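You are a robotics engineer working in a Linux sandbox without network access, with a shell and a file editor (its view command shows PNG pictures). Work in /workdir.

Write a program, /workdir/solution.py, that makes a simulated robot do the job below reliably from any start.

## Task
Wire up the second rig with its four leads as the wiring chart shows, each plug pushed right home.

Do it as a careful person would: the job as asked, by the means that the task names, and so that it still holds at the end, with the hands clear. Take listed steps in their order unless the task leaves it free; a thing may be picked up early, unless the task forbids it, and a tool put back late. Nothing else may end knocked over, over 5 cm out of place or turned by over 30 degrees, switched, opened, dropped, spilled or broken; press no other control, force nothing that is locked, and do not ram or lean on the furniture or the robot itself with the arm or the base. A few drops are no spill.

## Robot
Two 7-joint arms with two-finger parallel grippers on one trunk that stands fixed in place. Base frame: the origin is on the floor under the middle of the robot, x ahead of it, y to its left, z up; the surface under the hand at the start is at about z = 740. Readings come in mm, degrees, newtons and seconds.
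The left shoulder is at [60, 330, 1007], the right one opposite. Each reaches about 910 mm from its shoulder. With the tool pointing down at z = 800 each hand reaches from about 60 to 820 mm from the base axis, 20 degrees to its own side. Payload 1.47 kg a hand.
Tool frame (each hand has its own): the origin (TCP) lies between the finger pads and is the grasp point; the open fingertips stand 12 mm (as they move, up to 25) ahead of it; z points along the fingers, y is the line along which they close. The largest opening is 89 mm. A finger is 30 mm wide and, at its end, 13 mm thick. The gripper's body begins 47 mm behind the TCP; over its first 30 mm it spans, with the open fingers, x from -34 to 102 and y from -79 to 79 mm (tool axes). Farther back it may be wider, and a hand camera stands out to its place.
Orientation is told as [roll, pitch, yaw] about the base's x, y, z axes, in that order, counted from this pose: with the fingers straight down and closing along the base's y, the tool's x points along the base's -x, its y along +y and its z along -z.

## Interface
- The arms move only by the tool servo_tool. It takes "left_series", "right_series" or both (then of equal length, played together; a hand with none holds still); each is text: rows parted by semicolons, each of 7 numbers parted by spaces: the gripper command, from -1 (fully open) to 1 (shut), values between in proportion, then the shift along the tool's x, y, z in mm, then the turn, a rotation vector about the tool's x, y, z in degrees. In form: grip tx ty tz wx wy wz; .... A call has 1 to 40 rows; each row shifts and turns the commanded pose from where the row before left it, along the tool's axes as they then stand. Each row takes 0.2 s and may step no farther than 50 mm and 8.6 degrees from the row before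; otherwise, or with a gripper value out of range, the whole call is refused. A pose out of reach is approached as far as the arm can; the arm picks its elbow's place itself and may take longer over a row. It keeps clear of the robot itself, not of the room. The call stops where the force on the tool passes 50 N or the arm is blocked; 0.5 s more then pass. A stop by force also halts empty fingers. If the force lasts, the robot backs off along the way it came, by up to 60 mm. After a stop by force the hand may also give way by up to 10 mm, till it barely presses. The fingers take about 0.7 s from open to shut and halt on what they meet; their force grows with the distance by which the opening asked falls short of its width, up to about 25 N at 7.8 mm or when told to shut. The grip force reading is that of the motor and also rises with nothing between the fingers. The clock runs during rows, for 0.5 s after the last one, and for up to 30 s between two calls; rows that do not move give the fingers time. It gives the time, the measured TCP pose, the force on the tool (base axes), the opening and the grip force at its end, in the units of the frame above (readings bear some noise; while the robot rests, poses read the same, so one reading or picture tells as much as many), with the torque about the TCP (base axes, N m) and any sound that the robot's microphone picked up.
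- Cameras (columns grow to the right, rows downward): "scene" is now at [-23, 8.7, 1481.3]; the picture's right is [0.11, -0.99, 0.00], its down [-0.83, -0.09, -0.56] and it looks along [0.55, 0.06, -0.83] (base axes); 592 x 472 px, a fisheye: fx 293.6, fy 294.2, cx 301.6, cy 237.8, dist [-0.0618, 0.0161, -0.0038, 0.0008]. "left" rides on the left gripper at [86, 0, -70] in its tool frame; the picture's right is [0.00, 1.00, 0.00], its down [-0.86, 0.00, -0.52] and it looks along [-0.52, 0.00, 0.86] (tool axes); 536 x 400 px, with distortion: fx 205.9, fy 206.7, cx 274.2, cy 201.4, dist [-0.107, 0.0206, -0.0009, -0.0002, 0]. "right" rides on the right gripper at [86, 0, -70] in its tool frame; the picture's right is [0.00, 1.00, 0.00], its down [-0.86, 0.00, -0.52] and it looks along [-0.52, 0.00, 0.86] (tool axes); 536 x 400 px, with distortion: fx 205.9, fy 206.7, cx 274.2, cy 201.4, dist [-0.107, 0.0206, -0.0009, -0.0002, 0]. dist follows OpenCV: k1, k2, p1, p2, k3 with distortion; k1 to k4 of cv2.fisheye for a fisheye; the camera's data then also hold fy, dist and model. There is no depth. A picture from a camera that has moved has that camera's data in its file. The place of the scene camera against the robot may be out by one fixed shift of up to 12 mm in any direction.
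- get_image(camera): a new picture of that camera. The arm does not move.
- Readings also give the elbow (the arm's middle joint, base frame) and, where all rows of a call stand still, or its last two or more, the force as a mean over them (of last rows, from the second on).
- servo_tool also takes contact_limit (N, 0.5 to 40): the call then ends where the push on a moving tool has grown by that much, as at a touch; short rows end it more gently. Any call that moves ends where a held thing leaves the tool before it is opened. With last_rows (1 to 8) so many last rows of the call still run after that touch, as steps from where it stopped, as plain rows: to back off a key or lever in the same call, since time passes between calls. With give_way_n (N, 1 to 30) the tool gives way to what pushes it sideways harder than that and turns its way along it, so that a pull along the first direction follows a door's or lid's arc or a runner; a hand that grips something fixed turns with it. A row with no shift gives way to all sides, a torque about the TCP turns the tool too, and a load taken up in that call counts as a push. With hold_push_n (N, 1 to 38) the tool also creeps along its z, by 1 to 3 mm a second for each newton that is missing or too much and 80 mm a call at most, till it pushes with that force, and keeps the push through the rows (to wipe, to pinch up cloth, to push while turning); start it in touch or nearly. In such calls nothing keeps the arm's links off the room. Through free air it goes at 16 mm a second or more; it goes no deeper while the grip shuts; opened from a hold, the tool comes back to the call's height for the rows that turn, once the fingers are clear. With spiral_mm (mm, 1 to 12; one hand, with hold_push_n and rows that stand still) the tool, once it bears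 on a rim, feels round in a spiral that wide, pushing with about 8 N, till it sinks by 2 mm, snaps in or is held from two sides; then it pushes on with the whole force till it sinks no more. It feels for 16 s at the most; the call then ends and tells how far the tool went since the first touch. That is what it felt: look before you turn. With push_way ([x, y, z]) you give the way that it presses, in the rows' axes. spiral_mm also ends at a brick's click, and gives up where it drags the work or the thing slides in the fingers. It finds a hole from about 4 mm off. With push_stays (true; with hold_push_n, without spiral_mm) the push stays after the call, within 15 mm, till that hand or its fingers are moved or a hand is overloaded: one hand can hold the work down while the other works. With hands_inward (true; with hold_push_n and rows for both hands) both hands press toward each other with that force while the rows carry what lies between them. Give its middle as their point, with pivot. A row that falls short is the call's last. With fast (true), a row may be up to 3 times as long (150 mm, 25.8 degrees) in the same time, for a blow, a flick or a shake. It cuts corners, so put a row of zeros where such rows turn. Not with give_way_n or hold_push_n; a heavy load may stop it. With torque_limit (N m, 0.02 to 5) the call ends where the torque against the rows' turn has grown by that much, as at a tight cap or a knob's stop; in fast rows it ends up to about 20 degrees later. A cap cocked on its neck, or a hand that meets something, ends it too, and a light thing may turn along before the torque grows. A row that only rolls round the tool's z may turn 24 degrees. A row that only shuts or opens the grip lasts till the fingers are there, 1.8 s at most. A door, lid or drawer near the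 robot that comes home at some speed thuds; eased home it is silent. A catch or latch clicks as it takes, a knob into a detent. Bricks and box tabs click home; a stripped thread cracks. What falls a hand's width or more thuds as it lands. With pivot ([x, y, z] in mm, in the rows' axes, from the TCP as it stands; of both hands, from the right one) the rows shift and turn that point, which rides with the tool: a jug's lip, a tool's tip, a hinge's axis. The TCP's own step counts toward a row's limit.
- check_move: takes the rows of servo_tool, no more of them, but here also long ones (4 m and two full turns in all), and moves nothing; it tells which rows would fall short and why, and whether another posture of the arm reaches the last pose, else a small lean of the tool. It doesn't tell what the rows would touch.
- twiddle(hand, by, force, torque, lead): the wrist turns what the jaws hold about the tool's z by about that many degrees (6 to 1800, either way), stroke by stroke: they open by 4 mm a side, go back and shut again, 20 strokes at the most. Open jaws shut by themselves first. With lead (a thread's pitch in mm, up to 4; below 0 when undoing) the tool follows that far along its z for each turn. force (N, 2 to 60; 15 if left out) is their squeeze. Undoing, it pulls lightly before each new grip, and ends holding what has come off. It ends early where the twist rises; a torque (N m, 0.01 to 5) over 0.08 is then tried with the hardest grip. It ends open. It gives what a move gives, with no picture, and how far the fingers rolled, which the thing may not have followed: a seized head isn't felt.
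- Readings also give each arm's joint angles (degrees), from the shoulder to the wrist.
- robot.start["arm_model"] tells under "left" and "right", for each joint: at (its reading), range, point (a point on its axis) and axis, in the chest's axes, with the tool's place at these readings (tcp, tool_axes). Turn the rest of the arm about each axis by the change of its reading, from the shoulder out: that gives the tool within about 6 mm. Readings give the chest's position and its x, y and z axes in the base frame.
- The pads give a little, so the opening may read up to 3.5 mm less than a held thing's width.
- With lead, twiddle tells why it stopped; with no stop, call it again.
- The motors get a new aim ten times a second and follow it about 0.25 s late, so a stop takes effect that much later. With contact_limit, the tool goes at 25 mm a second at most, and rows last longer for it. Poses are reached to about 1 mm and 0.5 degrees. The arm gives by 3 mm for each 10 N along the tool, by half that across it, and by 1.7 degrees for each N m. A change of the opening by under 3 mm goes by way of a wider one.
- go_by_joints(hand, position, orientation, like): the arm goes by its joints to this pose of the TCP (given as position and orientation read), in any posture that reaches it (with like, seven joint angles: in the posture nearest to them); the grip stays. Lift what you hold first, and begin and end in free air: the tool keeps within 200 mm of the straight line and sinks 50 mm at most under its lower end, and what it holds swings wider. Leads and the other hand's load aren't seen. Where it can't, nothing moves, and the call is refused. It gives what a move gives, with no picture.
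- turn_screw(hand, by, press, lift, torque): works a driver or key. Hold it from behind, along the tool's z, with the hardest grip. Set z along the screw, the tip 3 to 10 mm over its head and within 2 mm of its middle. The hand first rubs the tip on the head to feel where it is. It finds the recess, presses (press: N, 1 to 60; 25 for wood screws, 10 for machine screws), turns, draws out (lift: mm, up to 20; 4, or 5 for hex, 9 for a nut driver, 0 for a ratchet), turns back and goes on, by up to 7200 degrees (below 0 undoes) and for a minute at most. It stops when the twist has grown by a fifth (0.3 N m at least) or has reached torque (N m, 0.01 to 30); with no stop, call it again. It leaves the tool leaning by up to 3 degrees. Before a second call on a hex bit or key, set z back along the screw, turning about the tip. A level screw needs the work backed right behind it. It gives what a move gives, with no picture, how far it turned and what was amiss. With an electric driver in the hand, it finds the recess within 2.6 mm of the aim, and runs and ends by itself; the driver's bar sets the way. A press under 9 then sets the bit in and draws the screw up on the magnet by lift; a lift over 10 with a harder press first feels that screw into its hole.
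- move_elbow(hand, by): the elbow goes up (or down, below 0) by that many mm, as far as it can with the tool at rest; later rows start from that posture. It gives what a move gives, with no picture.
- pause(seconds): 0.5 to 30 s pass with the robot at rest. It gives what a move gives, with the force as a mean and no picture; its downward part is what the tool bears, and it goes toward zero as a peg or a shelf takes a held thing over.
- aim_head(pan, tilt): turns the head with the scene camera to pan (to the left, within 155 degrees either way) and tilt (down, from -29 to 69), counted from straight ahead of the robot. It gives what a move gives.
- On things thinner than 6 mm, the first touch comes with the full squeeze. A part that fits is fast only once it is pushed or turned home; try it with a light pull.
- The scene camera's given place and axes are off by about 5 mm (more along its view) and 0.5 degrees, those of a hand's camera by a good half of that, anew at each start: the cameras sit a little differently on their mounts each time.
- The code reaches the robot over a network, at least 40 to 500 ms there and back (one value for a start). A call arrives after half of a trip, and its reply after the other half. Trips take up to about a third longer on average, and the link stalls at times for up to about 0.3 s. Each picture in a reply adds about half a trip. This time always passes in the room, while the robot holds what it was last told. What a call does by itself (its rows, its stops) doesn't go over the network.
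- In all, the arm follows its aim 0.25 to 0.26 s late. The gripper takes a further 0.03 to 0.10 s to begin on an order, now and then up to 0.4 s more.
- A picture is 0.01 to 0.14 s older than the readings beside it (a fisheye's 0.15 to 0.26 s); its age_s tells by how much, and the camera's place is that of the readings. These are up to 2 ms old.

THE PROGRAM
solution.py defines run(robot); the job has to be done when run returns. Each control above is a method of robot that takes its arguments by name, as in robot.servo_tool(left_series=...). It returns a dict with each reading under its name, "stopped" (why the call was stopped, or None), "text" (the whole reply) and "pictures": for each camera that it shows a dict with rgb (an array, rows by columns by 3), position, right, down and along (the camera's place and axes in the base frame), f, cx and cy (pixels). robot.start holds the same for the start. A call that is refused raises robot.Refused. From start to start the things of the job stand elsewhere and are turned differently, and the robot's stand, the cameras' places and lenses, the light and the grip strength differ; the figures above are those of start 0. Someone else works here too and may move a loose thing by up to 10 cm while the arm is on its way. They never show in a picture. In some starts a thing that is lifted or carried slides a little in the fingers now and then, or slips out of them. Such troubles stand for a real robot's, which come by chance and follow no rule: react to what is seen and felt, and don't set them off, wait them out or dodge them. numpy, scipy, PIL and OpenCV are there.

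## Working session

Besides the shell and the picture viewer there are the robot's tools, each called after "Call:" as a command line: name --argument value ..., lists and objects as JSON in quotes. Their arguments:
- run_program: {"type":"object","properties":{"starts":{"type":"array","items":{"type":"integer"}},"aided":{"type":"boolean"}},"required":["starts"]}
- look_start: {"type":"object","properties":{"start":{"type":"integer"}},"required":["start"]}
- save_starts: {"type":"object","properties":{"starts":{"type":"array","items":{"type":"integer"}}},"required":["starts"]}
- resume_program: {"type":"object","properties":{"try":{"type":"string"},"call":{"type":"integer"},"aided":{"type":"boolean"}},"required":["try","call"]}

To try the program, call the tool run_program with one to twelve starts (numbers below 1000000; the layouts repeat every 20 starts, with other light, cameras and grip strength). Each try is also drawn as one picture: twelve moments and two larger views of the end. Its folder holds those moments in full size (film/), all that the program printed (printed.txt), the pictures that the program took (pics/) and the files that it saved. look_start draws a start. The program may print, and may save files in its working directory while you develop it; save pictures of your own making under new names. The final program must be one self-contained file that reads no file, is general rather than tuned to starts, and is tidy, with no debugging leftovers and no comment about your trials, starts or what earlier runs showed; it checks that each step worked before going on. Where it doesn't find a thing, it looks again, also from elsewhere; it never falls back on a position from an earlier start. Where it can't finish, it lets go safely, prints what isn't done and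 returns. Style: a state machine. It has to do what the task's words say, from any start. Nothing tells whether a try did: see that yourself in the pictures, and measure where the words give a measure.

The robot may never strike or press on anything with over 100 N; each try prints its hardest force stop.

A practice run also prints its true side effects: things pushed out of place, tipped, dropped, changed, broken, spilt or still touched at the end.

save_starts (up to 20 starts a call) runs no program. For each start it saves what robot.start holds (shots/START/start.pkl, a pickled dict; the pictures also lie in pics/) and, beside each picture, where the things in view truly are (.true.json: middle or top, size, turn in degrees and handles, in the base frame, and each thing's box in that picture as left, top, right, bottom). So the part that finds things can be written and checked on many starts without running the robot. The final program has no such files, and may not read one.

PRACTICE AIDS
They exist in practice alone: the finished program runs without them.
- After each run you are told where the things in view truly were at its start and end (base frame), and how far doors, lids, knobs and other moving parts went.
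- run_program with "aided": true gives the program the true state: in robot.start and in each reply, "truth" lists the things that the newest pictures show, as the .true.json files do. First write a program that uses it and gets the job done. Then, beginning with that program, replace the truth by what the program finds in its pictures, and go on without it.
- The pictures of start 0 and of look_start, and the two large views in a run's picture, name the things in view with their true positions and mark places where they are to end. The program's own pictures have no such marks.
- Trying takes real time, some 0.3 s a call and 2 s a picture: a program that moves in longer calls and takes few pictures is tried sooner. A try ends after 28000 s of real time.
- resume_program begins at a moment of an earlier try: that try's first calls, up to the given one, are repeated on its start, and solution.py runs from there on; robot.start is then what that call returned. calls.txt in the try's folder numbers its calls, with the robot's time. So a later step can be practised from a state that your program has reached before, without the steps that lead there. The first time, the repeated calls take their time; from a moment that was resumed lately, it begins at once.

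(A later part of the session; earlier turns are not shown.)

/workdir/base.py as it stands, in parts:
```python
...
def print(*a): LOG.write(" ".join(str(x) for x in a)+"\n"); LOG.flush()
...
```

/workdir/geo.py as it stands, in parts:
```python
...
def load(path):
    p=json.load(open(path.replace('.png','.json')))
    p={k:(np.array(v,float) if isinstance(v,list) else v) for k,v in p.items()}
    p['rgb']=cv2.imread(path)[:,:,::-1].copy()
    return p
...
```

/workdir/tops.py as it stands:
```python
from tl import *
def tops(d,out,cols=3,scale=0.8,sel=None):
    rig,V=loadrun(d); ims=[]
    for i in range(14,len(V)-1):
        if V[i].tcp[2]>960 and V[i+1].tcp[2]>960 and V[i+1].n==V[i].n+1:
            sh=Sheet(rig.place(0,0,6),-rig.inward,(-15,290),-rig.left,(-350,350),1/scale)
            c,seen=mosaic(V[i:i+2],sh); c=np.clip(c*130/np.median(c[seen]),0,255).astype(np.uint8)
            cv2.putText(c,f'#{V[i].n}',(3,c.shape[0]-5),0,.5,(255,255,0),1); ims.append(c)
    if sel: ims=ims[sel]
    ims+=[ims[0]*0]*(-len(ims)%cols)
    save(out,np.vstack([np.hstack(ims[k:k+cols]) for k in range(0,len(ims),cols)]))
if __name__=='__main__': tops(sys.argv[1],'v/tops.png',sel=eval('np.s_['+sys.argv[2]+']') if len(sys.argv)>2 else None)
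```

Call:
run_program --starts '[8,13,2,3,4,6]' --aided true

```text
start 8: the program ran to its end; ended at 502 s after 282 calls; force stops 0; side effects: none; picture: runs/016_start8/film.png
truly, at the start (base frame, mm): red lead middle [443.0, 108.0, 743.0]; red plug middle [552.0, 81.0, 746.0], turned -119.0 degrees; red plug middle [522.0, 29.0, 746.0], turned -119.0 degrees; blue lead middle [358.0, 166.0, 743.0]; blue plug middle [468.0, 160.0, 745.0], turned -108.0 degrees; blue plug middle [452.0, 102.0, 745.0], turned -111.0 degrees; yellow lead middle [444.0, -281.0, 743.0]; yellow plug middle [556.0, -261.0, 746.0], turned -95.0 degrees; yellow plug middle [551.0, -321.0, 746.0], turned -95.0 degrees; white lead middle [382.0, -108.0, 742.0]; white plug middle [487.0, -71.0, 745.0], turned -86.0 degrees; white plug middle [492.0, -131.0, 745.0], turned -86.0 degrees; servo carton middle [415.0, 430.0, 750.0], turned -93.0 degrees
truly, at the end (base frame, mm): red lead middle [502.0, 200.0, 752.0]; red plug middle [609.0, 240.0, 766.0], turned -90.0 degrees; red plug middle [609.0, 161.0, 766.0], turned -90.0 degrees; blue lead middle [563.0, 12.0, 753.0]; blue plug middle [608.0, 105.0, 766.0], turned -90.0 degrees; blue plug middle [608.0, 31.0, 767.0], turned -90.0 degrees; yellow lead middle [505.0, -133.0, 752.0]; yellow plug middle [611.0, -65.0, 766.0], turned -90.0 degrees; yellow plug middle [611.0, -197.0, 766.0], turned -90.0 degrees; white lead middle [509.0, -197.0, 753.0]; white plug middle [609.0, -113.0, 766.0], turned -90.0 degrees; white plug middle [609.0, -288.0, 766.0], turned -90.0 degrees; servo carton middle [415.0, 430.0, 750.0], turned -93.0 degrees; camera carton middle [495.0, 430.0, 748.0], turned -90.0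 degrees; thick disc middle [452.0, -532.0, 746.0], turned -30.0 degrees; bearing carton middle [575.0, 430.0, 748.0], turned -86.0 degrees
truly, parts that move: brown mailer right inner wall turns from 90 (shut) to 0 (open) degrees: -0 at the start, -0 to -0 on the way, -0 at the end
All four leads are plugged in.

start 13: the program ran to its end; ended at 621 s after 350 calls; force stops 0; side effects: none; picture: runs/016_start13/film.png
truly, at the start (base frame, mm): red lead middle [339.0, 44.0, 743.0]; red plug middle [434.0, 83.0, 746.0], turned -85.0 degrees; red plug middle [457.0, 31.0, 746.0], turned -88.0 degrees; blue lead middle [362.0, 132.0, 742.0]; blue plug middle [449.0, 205.0, 745.0], turned -65.0 degrees; blue plug middle [472.0, 149.0, 745.0], turned -67.0 degrees; yellow lead middle [302.0, -118.0, 743.0]; yellow plug middle [410.0, -154.0, 746.0], turned -124.0 degrees; yellow plug middle [377.0, -204.0, 746.0], turned -124.0 degrees; white lead middle [406.0, -127.0, 745.0]; white plug middle [508.0, -83.0, 745.0], turned -84.0 degrees; white plug middle [514.0, -143.0, 745.0], turned -84.0 degrees; wiring chart middle [764.0, 123.0, 864.0], turned -91.0 degrees; camera carton middle [445.0, 430.0, 748.0], turned -90.0 degrees; servo carton middle [365.0, 430.0, 750.0], turned -93.0 degrees; bearing carton middle [525.0, 430.0, 748.0], turned -86.0 degrees
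truly, at the end (base frame, mm): red lead middle [455.0, 178.0, 753.0]; red plug middle [558.0, 239.0, 766.0], turned -87.0 degrees; red plug middle [558.0, 160.0, 766.0], turned -86.0 degrees; blue lead middle [453.0, 61.0, 753.0]; blue plug middle [558.0, 105.0, 766.0], turned -90.0 degrees; blue plug middle [558.0, 31.0, 766.0], turned -90.0 degrees; yellow lead middle [455.0, -130.0, 752.0]; yellow plug middle [561.0, -65.0, 766.0], turned -90.0 degrees; yellow plug middle [561.0, -197.0, 766.0], turned -90.0 degrees; white lead middle [517.0, -149.0, 763.0]; white plug middle [558.0, -113.0, 766.0], turned -90.0 degrees; white plug middle [559.0, -287.0, 766.0], turned -90.0 degrees; servo carton middle [365.0, 430.0, 750.0], turned -93.0 degrees; camera carton middle [445.0, 430.0, 748.0], turned -90.0 degrees; thick disc middle [402.0, -532.0, 746.0], turned -30.0 degrees; bearing carton middle [525.0, 430.0, 748.0], turned -86.0 degrees
truly, parts that move: brown mailer right inner wall turns from 90 (shut) to 0 (open) degrees: -0 at the start, -0 to -0 on the way, -0 at the end; brown mailer right wall top turns from 90 (shut) to 0 (open) degrees: -0 at the start, -0 to -0 on the way, -0 at the end
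Setback: a move was stopped: stopped in row 18 (left hand): the force on the tool changed by as much as was asked; the commanded pose now lies on the row's line, as far along as the tool got.
All four leads are plugged in.

start 2: the program ran to its end; ended at 476 s after 282 calls; force stops 0; side effects: none; picture: runs/016_start2/film.png
truly, at the start (base frame, mm): red lead middle [460.0, 36.0, 743.0]; red plug middle [552.0, 101.0, 746.0], turned -71.0 degrees; red plug middle [572.0, 44.0, 746.0], turned -71.0 degrees; blue lead middle [388.0, 150.0, 742.0]; blue plug middle [483.0, 208.0, 745.0], turned -74.0 degrees; blue plug middle [500.0, 151.0, 745.0], turned -74.0 degrees; yellow lead middle [483.0, -225.0, 743.0]; yellow plug middle [563.0, -144.0, 746.0], turned -60.0 degrees; yellow plug middle [593.0, -196.0, 746.0], turned -60.0 degrees; white lead middle [438.0, -90.0, 742.0]; white plug middle [523.0, -17.0, 745.0], turned -65.0 degrees; white plug middle [549.0, -72.0, 745.0], turned -65.0 degrees; camera carton middle [545.0, 480.0, 748.0], turned -90.0 degrees; bearing carton middle [625.0, 480.0, 748.0], turned -86.0 degrees; servo carton middle [465.0, 480.0, 750.0], turned -93.0 degrees; wiring chart middle [854.0, 159.0, 864.0], turned -87.0 degrees
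truly, at the end (base frame, mm): red lead middle [552.0, 253.0, 752.0]; red plug middle [659.0, 290.0, 766.0], turned -90.0 degrees; red plug middle [659.0, 211.0, 766.0], turned -90.0 degrees; blue lead middle [552.0, 114.0, 753.0]; blue plug middle [658.0, 155.0, 766.0], turned -90.0 degrees; blue plug middle [658.0, 81.0, 766.0], turned -90.0 degrees; yellow lead middle [558.0, -96.0, 753.0]; yellow plug middle [661.0, -15.0, 766.0], turned -90.0 degrees; yellow plug middle [661.0, -147.0, 766.0], turned -90.0 degrees; white lead middle [561.0, -136.0, 754.0]; white plug middle [659.0, -62.0, 766.0], turned -90.0 degrees; white plug middle [659.0, -238.0, 766.0], turned -90.0 degrees; servo carton middle [465.0, 480.0, 750.0], turned -93.0 degrees; camera carton middle [545.0, 480.0, 748.0], turned -90.0 degrees; thick disc middle [502.0, -482.0, 746.0], turned -30.0 degrees; bearing carton middle [625.0, 480.0, 748.0], turned -86.0 degrees
truly, parts that move: brown mailer right inner wall turns from 90 (shut) to 0 (open) degrees: -0 at the start, -0 to -0 on the way, -0 at the end
All four leads are plugged in.

start 3: the program ran to its end; ended at 666 s after 338 calls; force stops 0; side effects: none; picture: runs/016_start3/film.png
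truly, at the start (base frame, mm): red lead middle [397.0, 66.0, 743.0]; red plug middle [502.0, 103.0, 746.0], turned -86.0 degrees; red plug middle [507.0, 44.0, 746.0], turned -86.0 degrees; blue lead middle [369.0, 200.0, 742.0]; blue plug middle [475.0, 235.0, 745.0], turned -88.0 degrees; blue plug middle [478.0, 175.0, 745.0], turned -88.0 degrees; yellow lead middle [407.0, -221.0, 743.0]; yellow plug middle [501.0, -157.0, 746.0], turned -71.0 degrees; yellow plug middle [521.0, -214.0, 746.0], turned -71.0 degrees; white lead middle [371.0, -128.0, 742.0]; white plug middle [446.0, -45.0, 745.0], turned -58.0 degrees; white plug middle [478.0, -96.0, 745.0], turned -58.0 degrees
truly, at the end (base frame, mm): red lead middle [453.0, 209.0, 753.0]; red plug middle [559.0, 240.0, 766.0], turned -90.0 degrees; red plug middle [559.0, 161.0, 766.0], turned -90.0 degrees; blue lead middle [476.0, 114.0, 759.0]; blue plug middle [558.0, 105.0, 766.0], turned -90.0 degrees; blue plug middle [558.0, 31.0, 767.0], turned -90.0 degrees; yellow lead middle [459.0, -148.0, 753.0]; yellow plug middle [561.0, -65.0, 766.0], turned -90.0 degrees; yellow plug middle [561.0, -197.0, 766.0], turned -90.0 degrees; white lead middle [461.0, -186.0, 754.0]; white plug middle [559.0, -113.0, 766.0], turned -90.0 degrees; white plug middle [559.0, -288.0, 766.0], turned -90.0 degrees; servo carton middle [365.0, 430.0, 750.0], turned -93.0 degrees; camera carton middle [445.0, 430.0, 748.0], turned -90.0 degrees; thick disc middle [402.0, -532.0, 746.0], turned -30.0 degrees; bearing carton middle [525.0, 430.0, 748.0], turned -86.0 degrees
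truly, parts that move: brown mailer right inner wall turns from 90 (shut) to 0 (open) degrees: -0 at the start, -0 to -0 on the way, -0 at the end
Setback: a move was stopped: stopped in row 12 (left hand): the force on the tool changed by as much as was asked; the commanded pose now lies on the row's line, as far along as the tool got.
All four leads are plugged in.

start 4: the program ran to its end; ended at 500 s after 298 calls; force stops 0; side effects: none; picture: runs/016_start4/film.png
truly, at the start (base frame, mm): red lead middle [398.0, 91.0, 743.0]; red plug middle [476.0, 171.0, 746.0], turned -60.0 degrees; red plug middle [506.0, 119.0, 746.0], turned -60.0 degrees; blue lead middle [407.0, 390.0, 742.0]; blue plug middle [517.0, 370.0, 745.0], turned -116.0 degrees; blue plug middle [490.0, 316.0, 745.0], turned -116.0 degrees; yellow lead middle [412.0, -205.0, 743.0]; yellow plug middle [486.0, -118.0, 746.0], turned -55.0 degrees; yellow plug middle [520.0, -167.0, 746.0], turned -55.0 degrees; white lead middle [348.0, -54.0, 742.0]; white plug middle [447.0, -4.0, 745.0], turned -79.0 degrees; white plug middle [459.0, -63.0, 745.0], turned -79.0 degrees; servo carton middle [365.0, 530.0, 750.0], turned -93.0 degrees; camera carton middle [445.0, 530.0, 748.0], turned -90.0 degrees; wiring chart middle [746.0, 225.0, 864.0], turned -90.0 degrees; thick disc middle [492.0, -432.0, 746.0], turned -70.0 degrees
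truly, at the end (base frame, mm): red lead middle [498.0, 237.0, 760.0]; red plug middle [559.0, 340.0, 766.0], turned -90.0 degrees; red plug middle [559.0, 261.0, 766.0], turned -90.0 degrees; blue lead middle [466.0, 155.0, 753.0]; blue plug middle [558.0, 205.0, 766.0], turned -90.0 degrees; blue plug middle [558.0, 131.0, 766.0], turned -90.0 degrees; yellow lead middle [459.0, -49.0, 753.0]; yellow plug middle [561.0, 35.0, 766.0], turned -90.0 degrees; yellow plug middle [561.0, -97.0, 766.0], turned -90.0 degrees; white lead middle [460.0, -88.0, 753.0]; white plug middle [558.0, -13.0, 766.0], turned -90.0 degrees; white plug middle [556.0, -189.0, 764.0], turned -86.0 degrees; servo carton middle [365.0, 530.0, 750.0], turned -93.0 degrees; camera carton middle [445.0, 530.0, 748.0], turned -90.0 degrees; thick disc middle [402.0, -432.0, 746.0], turned -30.0 degrees; bearing carton middle [525.0, 530.0, 748.0], turned -86.0 degrees
truly, parts that move: brown mailer right inner wall turns from 90 (shut) to 0 (open) degrees: -0 at the start, -0 to -0 on the way, -0 at the end
Setback: the fingers came down on something.
All four leads are plugged in.

start 6: the program ran to its end; ended at 679 s after 327 calls; force stops 0; side effects: none; picture: runs/016_start6/film.png
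truly, at the start (base frame, mm): red lead middle [395.0, 51.0, 743.0]; red plug middle [489.0, 112.0, 746.0], turned -73.0 degrees; red plug middle [507.0, 55.0, 746.0], turned -73.0 degrees; blue lead middle [396.0, 187.0, 742.0]; blue plug middle [482.0, 259.0, 745.0], turned -65.0 degrees; blue plug middle [507.0, 205.0, 745.0], turned -65.0 degrees; yellow lead middle [303.0, -149.0, 742.0]; yellow plug middle [406.0, -100.0, 746.0], turned -80.0 degrees; yellow plug middle [417.0, -159.0, 746.0], turned -80.0 degrees; white lead middle [375.0, -43.0, 742.0]; white plug middle [486.0, -30.0, 745.0], turned -99.0 degrees; white plug middle [477.0, -89.0, 745.0], turned -99.0 degrees; camera carton middle [445.0, 430.0, 748.0], turned -90.0 degrees; servo carton middle [365.0, 430.0, 750.0], turned -93.0 degrees; bearing carton middle [525.0, 430.0, 748.0], turned -86.0 degrees; wiring chart middle [763.0, 97.0, 864.0], turned -90.0 degrees
truly, at the end (base frame, mm): red lead middle [452.0, 202.0, 752.0]; red plug middle [559.0, 240.0, 766.0], turned -90.0 degrees; red plug middle [559.0, 161.0, 766.0], turned -90.0 degrees; blue lead middle [452.0, 69.0, 752.0]; blue plug middle [558.0, 105.0, 766.0], turned -90.0 degrees; blue plug middle [557.0, 32.0, 765.0], turned -90.0 degrees; yellow lead middle [456.0, -127.0, 753.0]; yellow plug middle [561.0, -65.0, 766.0], turned -90.0 degrees; yellow plug middle [561.0, -197.0, 766.0], turned -90.0 degrees; white lead middle [459.0, -201.0, 753.0]; white plug middle [559.0, -113.0, 766.0], turned -90.0 degrees; white plug middle [559.0, -288.0, 766.0], turned -90.0 degrees; servo carton middle [365.0, 430.0, 750.0], turned -93.0 degrees; camera carton middle [445.0, 430.0, 748.0], turned -90.0 degrees; thick disc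 middle [402.0, -532.0, 746.0], turned -30.0 degrees; bearing carton middle [525.0, 430.0, 748.0], turned -86.0 degrees
truly, parts that move: brown mailer right inner wall turns from 90 (shut) to 0 (open) degrees: -0 at the start, -0 to -0 on the way, -0 at the end; brown mailer right wall top turns from 90 (shut) to 0 (open) degrees: -0 at the start, -0 to -0 on the way, -0 at the end
Setback: the fingers came down on something.
All four leads are plugged in.
```

```bash
cd /workdir; python3 lv.py 016 | cut -c1-150
```

```text
== runs/016_start13
209 shift right driver POWER red[483 -3]-70°s0.90 grip[483 -3] w12 c0.00 tool-70 cost21.06 red[483 -18]0°s1.00
247 spiral the left tool went since the first touch: [5.3, -0.5, 0.6] | heard: snap | stopped in row 8 (left hand): it sank and bears again, or is hel
259 shift left driver DATA blue[443 231]61°s0.92 grip[433 213] w17 c0.83 tool61 cost21.72 blue[429 126]0°s1.00
280 shift left driver DATA blue[419 174]62°s0.88 grip[422 181] w17 c0.31 tool62 cost23.57 blue[419 99]0°s1.00
289 SETBACK a move was stopped: stopped in row 18 (left hand): touch pose now lies on the row's line, as far along as the tool got
302 shift left driver DATA blue[416 135]48°s0.89 grip[381 95] w3.5 c0.64 tool55 cost26.37 blue[358 104]14°s1.00
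350 END rounds 14 clock 621.0 calls 350 seated 8
== runs/016_start2
236 shift right keypad OUT yellow[612 -202]-13°s0.95 grip[626 -205] w12 c0.37 tool-13 cost21.14 yellow[612 -157]0°s1.00
282 END rounds 10 clock 476.3 calls 282 seated 8
== runs/016_start3
222 SETBACK a move was stopped: stopped in row 12 (left hand): touch pose now lies on the row's line, as far along as the tool got
227 #227 t442 l [382.9 378.1 972.2] [0.3 0.0 0.1] F[-0.5 1.0 -0.5] w22.9 q[-126 48 130 140 -36 78 -156]  heard: pop
231 not occupied driver DATA {}
234 not occupied driver DATA {'look_closer': True}
292 shift left driver POWER red[511 47]-31°s0.70 grip[505 50] w12 c1.69 tool-31 cost22.81 red[451 17]-0°s1.00
338 END rounds 13 clock 666.1 calls 338 seated 8
== runs/016_start4
236 shift right keypad OUT yellow[531 -167]-16°s0.95 grip[525 -165] w12 c2.38 tool-16 cost23.13 yellow[516 -107]0°s1.00
241 SETBACK the fingers came down on something
252 shift right keypad OUT yellow[531 -167]-17°s0.96 grip[518 -163] w12 c1.88 tool-17 cost25.13 yellow[516 -122]0°s1.00
298 END rounds 12 clock 500.1 calls 298 seated 8
== runs/016_start6
105 SETBACK the fingers came down on something
231 shift right keypad OUT yellow[417 -162]9°s0.88 grip[371 -166] w3.5 c0.60 tool-6 cost21.24 yellow[357 -160]-2°s1.00
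279 shift left driver DATA blue[487 261]47°s0.94 grip[496 271] w17 c0.28 tool47 cost21.33 blue[486 111]-0°s1.00
327 END rounds 13 clock 679.1 calls 327 seated 8
== runs/016_start8
208 shift left driver DATA blue[485 175]-9°s0.91 grip[410 191] w3.5 c1.11 tool-16 cost23.19 blue[408 225]-42°s1.00
282 END rounds 10 clock 502.1 calls 282 seated 8
```

```bash
cd /workdir && cat > t15.py <<'E'
# history of seated plugs that deviate
from tl import *
import re
for d in sorted(glob.glob(f'runs/{sys.argv[1]}*')):
    D=pickle.load(open(d+'/data.pkl','rb')); S=D['rig'][2]; last={}; out=[]
    for h,p,t,R,o,tr,n in D['views']:
        for T in tr or []:
            if 'plug' not in T['name'] or T['centre'][2]<760 or o<30: continue
            c=np.array(T['centre']); s=min(S,key=lambda s:np.linalg.norm(S[s]-c))
            if np.linalg.norm(S[s]-c)>25: continue
            e=c-S[s]+[10.7 if 'yellow' in T['name'] else 13.2,0,0]
            k=(round(c[0]),round(c[1]),round(c[2]),round(T['yaw']+90),T['tilt'])
            bad=np.abs(e).max()>1.3 or abs(k[3])>1 or abs(k[4]-90)>1
            if k!=last.get(s,(0,0))[0] and (bad or last.get(s,(0,0))[1]): out.append(f'#{n} {s} {np.round(e,1)} yaw{k[3]} tilt{k[4]}')
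            last[s]=(k,bad)
    print(d,'; '.join(out))
E
python3 t15.py 016; python3 lv.py 016_start4 g 'try.*camera OUT' 100 | tail -1
```

```text
runs/016_start13 #147 keypad OUT [-1.3 -0.2 -0.4] yaw0 tilt91; #275 driver POWER [ 0.8 -0.9 -0.7] yaw2 tilt91; #297 supply OUT [ 0.3 -1.9 -0.8] yaw4 tilt90; #297 driver POWER [-0.2 -1.9 -0.7] yaw4 tilt90; #318 supply OUT [ 0.3 -1.9 -0.8] yaw3 tilt90
runs/016_start2 
runs/016_start3 #203 driver DATA [-1.1  0.2  0.8] yaw0 tilt88; #258 driver DATA [-1.1  0.2 -0.2] yaw0 tilt89; #307 computer ARM [-0.7  0.1  0.7] yaw0 tilt87
runs/016_start4 #247 camera OUT [-1.6 -1.1 -1.9] yaw1 tilt96; #267 camera OUT [-2.6 -2.1 -1.9] yaw5 tilt95; #295 camera OUT [-2.6 -2.1 -1.9] yaw4 tilt94
runs/016_start6 #226 computer ARM [-1.9  1.1 -2.3] yaw-1 tilt95; #295 computer ARM [-1.9  1.1 -1.3] yaw-1 tilt94; #324 computer ARM [-1.9  1.1 -1.3] yaw0 tilt94
runs/016_start8 #279 computer ARM [-0.3 -0.2  0.9] yaw0 tilt88
try right camera OUT white[460 -62]11°s0.98 grip[452 -63] w17 c0.00 tool11 cost2.39
```

```bash
cd /workdir && python3 lv.py 016_start4 g 'hold_push' 200 | sed 's/ q\[[^]]*\]//; s/{.hold_push_n.://' | cut -c1-110 | head -17; python3 lv.py 016_start4 238 243 110 | sed 's/ q\[[^]]*\]//' | grep '^#'; python3 lv.py 016_start4 255 263 110 | sed 's/ q\[[^]]*\]//' | grep '^#';  python3 tops.py 016_start4 7:10
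```

```text
== runs/016_start4
#57 t87 r [546.6 -12.4 789.2] [-0.3 0.3 0.1] F[-9.4 -4.3 3.2] w17.3  9.0}
#58 t89 r [551.9 -12.3 789.5] [-0.4 0.7 0.3] F[-18.3 -5.2 6.4] w17.3  18} heard: snap
#85 t134 r [547.1 -187.6 790.1] [0.1 0.5 -0.3] F[-9.6 -2.4 4.3] w17.1  9.0}
#86 t136 r [552.7 -187.4 790.0] [-0.2 0.9 -0.1] F[-15.8 -4.9 7.7] w16.8  18} heard: snap
#113 t183 l [548.1 339.9 787.9] [0.1 0.4 0.4] F[-8.8 0.9 4.3] w12.1  9.0}
#114 t186 l [553.2 339.9 787.8] [0.2 0.9 0.3] F[-17.2 1.8 7.9] w12.1  18} heard: snap
#141 t230 l [548.5 261.0 787.2] [0.2 0.3 -0.2] F[-8.7 0.8 4.9] w12.2  9.0}
#142 t233 l [553.8 261.1 787.4] [0.4 0.9 -0.2] F[-18.5 1.9 8.4] w12.2  18} heard: snap
#169 t278 r [549.3 35.3 787.8] [-0.3 0.4 0.3] F[-7.9 -3.6 3.0] w12.2  9.0}
#170 t280 r [555.2 35.4 788.0] [-0.6 0.9 0.4] F[-18.6 -8.2 6.6] w12.2  18} heard: snap
#197 t327 l [547.6 204.9 788.8] [0.3 0.5 -0.1] F[-8.4 0.7 4.5] w17.1  9.0}
#198 t329 l [553.1 204.8 788.9] [0.5 0.9 -0.3] F[-17.8 4.0 7.3] w17.1  18} heard: snap
#225 t375 l [546.7 130.8 788.7] [-0.1 0.3 0.1] F[-8.2 2.0 3.6] w17.1  9.0}
#226 t378 l [552.4 130.7 789.2] [0.4 0.8 -0.1] F[-17.9 4.7 8.7] w17.1  18} heard: snap
#289 t481 r [548.7 -96.6 788.2] [-0.1 0.1 0.0] F[-8.0 -3.1 3.2] w11.8  9.0}
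#290 t483 r [554.2 -96.6 788.1] [-0.4 0.5 0.0] F[-18.2 -8.0 10.1] w11.8  18} heard: snap
#238 t398 r [525.1 -165.5 811.7] [-0.1 -0.1 -16.4] F[0.6 0.0 0.3] w23.1
#239 t399 r [525.1 -165.7 806.0] [-0.1 -0.2 -16.4] F[-0.2 -0.1 0.3] w23.1
#240 t400 r [524.5 -166.3 799.6] [0.3 0.4 -17.0] F[0.3 0.1 -0.7] w23.1
#241 t403 r [525.1 -165.7 781.7] [0.0 0.1 -16.7] F[-0.8 -0.2 2.1] w23.5 {'contact
#242 t404 r [525.4 -165.4 782.4] [0.0 0.1 -16.7] F[0.8 1.4 2.4] w33.8
#243 t406 r [524.6 -164.6 844.5] [0.0 0.1 -16.7] F[-0.1 -0.1 -0.4] w33.8
#255 t427 r [518.3 -163.3 804.6] [0.0 0.0 -16.9] F[-0.8 -0.3 0.0] w22.7
#256 t428 r [517.4 -162.9 801.0] [0.0 0.0 -16.9] F[0.1 -0.2 0.3] w22.7
#257 t431 r [517.8 -164.5 771.6] [0.0 0.0 -16.9] F[-0.7 0.6 0.3] w22.7 {'contact_
#258 t432 r [518.2 -164.5 769.9] [0.0 0.0 -16.9] F[0.3 -0.8 1.3] w22.7
#259 t433 r [517.5 -164.4 768.4] [0.0 -0.1 -16.9] F[1.4 0.6 0.0] w22.7
#260 t434 r [517.4 -164.4 768.3] [0.0 -0.1 -16.9] F[0.5 0.6 0.1] w12.2
#261 t438 r [501.4 -121.6 806.7] [0.0 0.1 -0.1] F[-0.3 0.7 0.2] w12.2 {'contact_l
#262 t442 r [503.1 -122.2 770.0] [0.0 0.1 -0.1] F[-0.4 0.7 -0.8] w12.2 {'contact_
#263 t443 r [503.1 -122.2 770.0] [0.0 0.1 -0.1] F[-0.2 -0.7 0.2] w23.0
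```

View /workdir/v/tops.png

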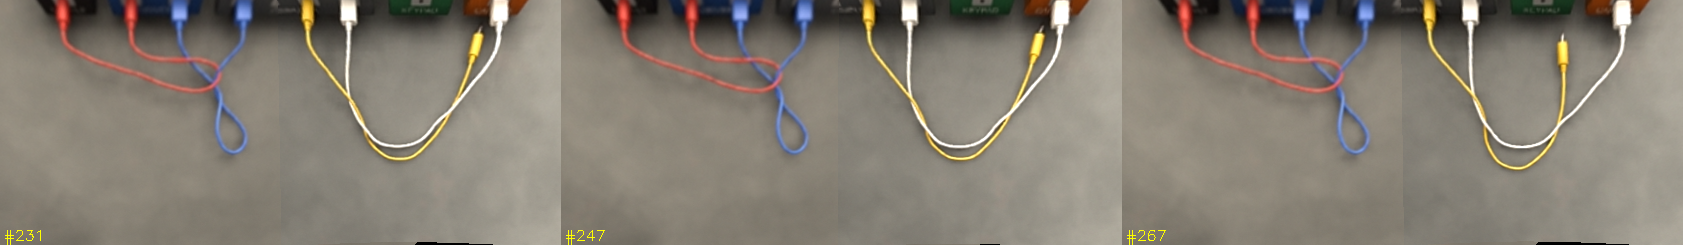

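```bash
cd /workdir && python3 lv.py 016_start3 208 228 130 | sed 's/ q\[[^]]*\]//' | grep -v '^[A-Z]*$' | grep -v pic | tail -12; python3 lv.py 016_start6 100 105 130 | sed 's/ q\[[^]]*\]//' | grep -v '^[A-Z]*$' | tail -7; python3 - <<'E'
from tl import *
from tops import tops
tops('016_start3','v/a.png',sel=np.s_[5:8]); tops('016_start6','v/b.png',sel=np.s_[1:4]); tops('016_start13','v/c.png',sel=np.s_[8:11])
cv2.imwrite('v/tops.png',np.vstack([cv2.imread(f'v/{c}.png') for c in 'abc']))
E
```

```text
#217 t418 l [497.4 102.3 771.3] [-0.2 0.1 3.5] F[0.6 -0.5 0.7] w23.6 {'contact_limit': 4}
#218 t419 l [497.1 102.4 769.4] [-0.2 0.1 3.5] F[-0.4 -0.2 0.3] w23.6
#219 t420 l [497.1 102.5 768.1] [0.3 0.0 3.5] F[-0.8 0.3 -1.5] w23.6
#220 t422 l [497.1 102.5 768.0] [0.3 0.0 3.5] F[0.0 -0.4 0.1] w11.8
#222 t430 l [496.8 215.6 810.1] [-0.1 0.1 0.5] F[0.5 -1.0 -1.3] w11.8 {'contact_limit': 5} stopped in
SETBACK a move was stopped: stopped in row 12 (left hand): touch pose now lies on the row's line, as far along as the tool got
#223 t432 l [483.4 215.1 809.8] [-0.2 0.0 0.4] F[0.5 -2.4 -0.9] w11.8
#224 t435 l [483.8 215.5 770.2] [-0.1 0.0 0.5] F[0.3 -0.8 -1.2] w11.8 {'contact_limit': 3}
#225 t437 l [483.7 215.5 769.6] [-0.1 0.0 0.5] F[-0.7 -0.3 0.6] w22.5
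#226 t440 l [513.1 213.6 844.8] [-0.1 0.2 0.2] F[0.0 -3.3 -2.4] w23.4
#227 t442 l [382.9 378.1 972.2] [0.3 0.0 0.1] F[-0.5 1.0 -0.5] w22.9  heard: pop
#228 t446 r [446.0 -167.2 969.9] [-0.1 -0.1 -0.2] F[-0.2 0.1 -0.5] w88.8
loose supply OUT:red[491 111]17°s0.86 driver POWER:red[512 57]18°s0.76 driver DATA:blue[484 259]25°s0.85 computer ARM:blue[510 205
try right computer KEYS yellow[423 -130]1°s0.94 grip[416 -130] w12 c0.58 tool1 cost1.69
#102 t206 r [415.4 -129.7 811.4] [0.1 0.2 1.3] F[0.0 -0.5 -0.3] w22.9
#103 t207 r [415.5 -129.6 805.2] [0.1 0.2 1.4] F[-0.3 -0.2 -0.8] w22.9
#104 t208 r [416.6 -130.2 800.9] [-0.1 -0.3 1.4] F[0.9 -0.5 0.2] w22.9
#105 t212 r [416.8 -129.2 773.1] [-0.1 -0.3 1.4] F[0.2 -0.6 -0.7] w22.9 {'contact_limit': 4} stopped 
SETBACK the fingers came down on something
```

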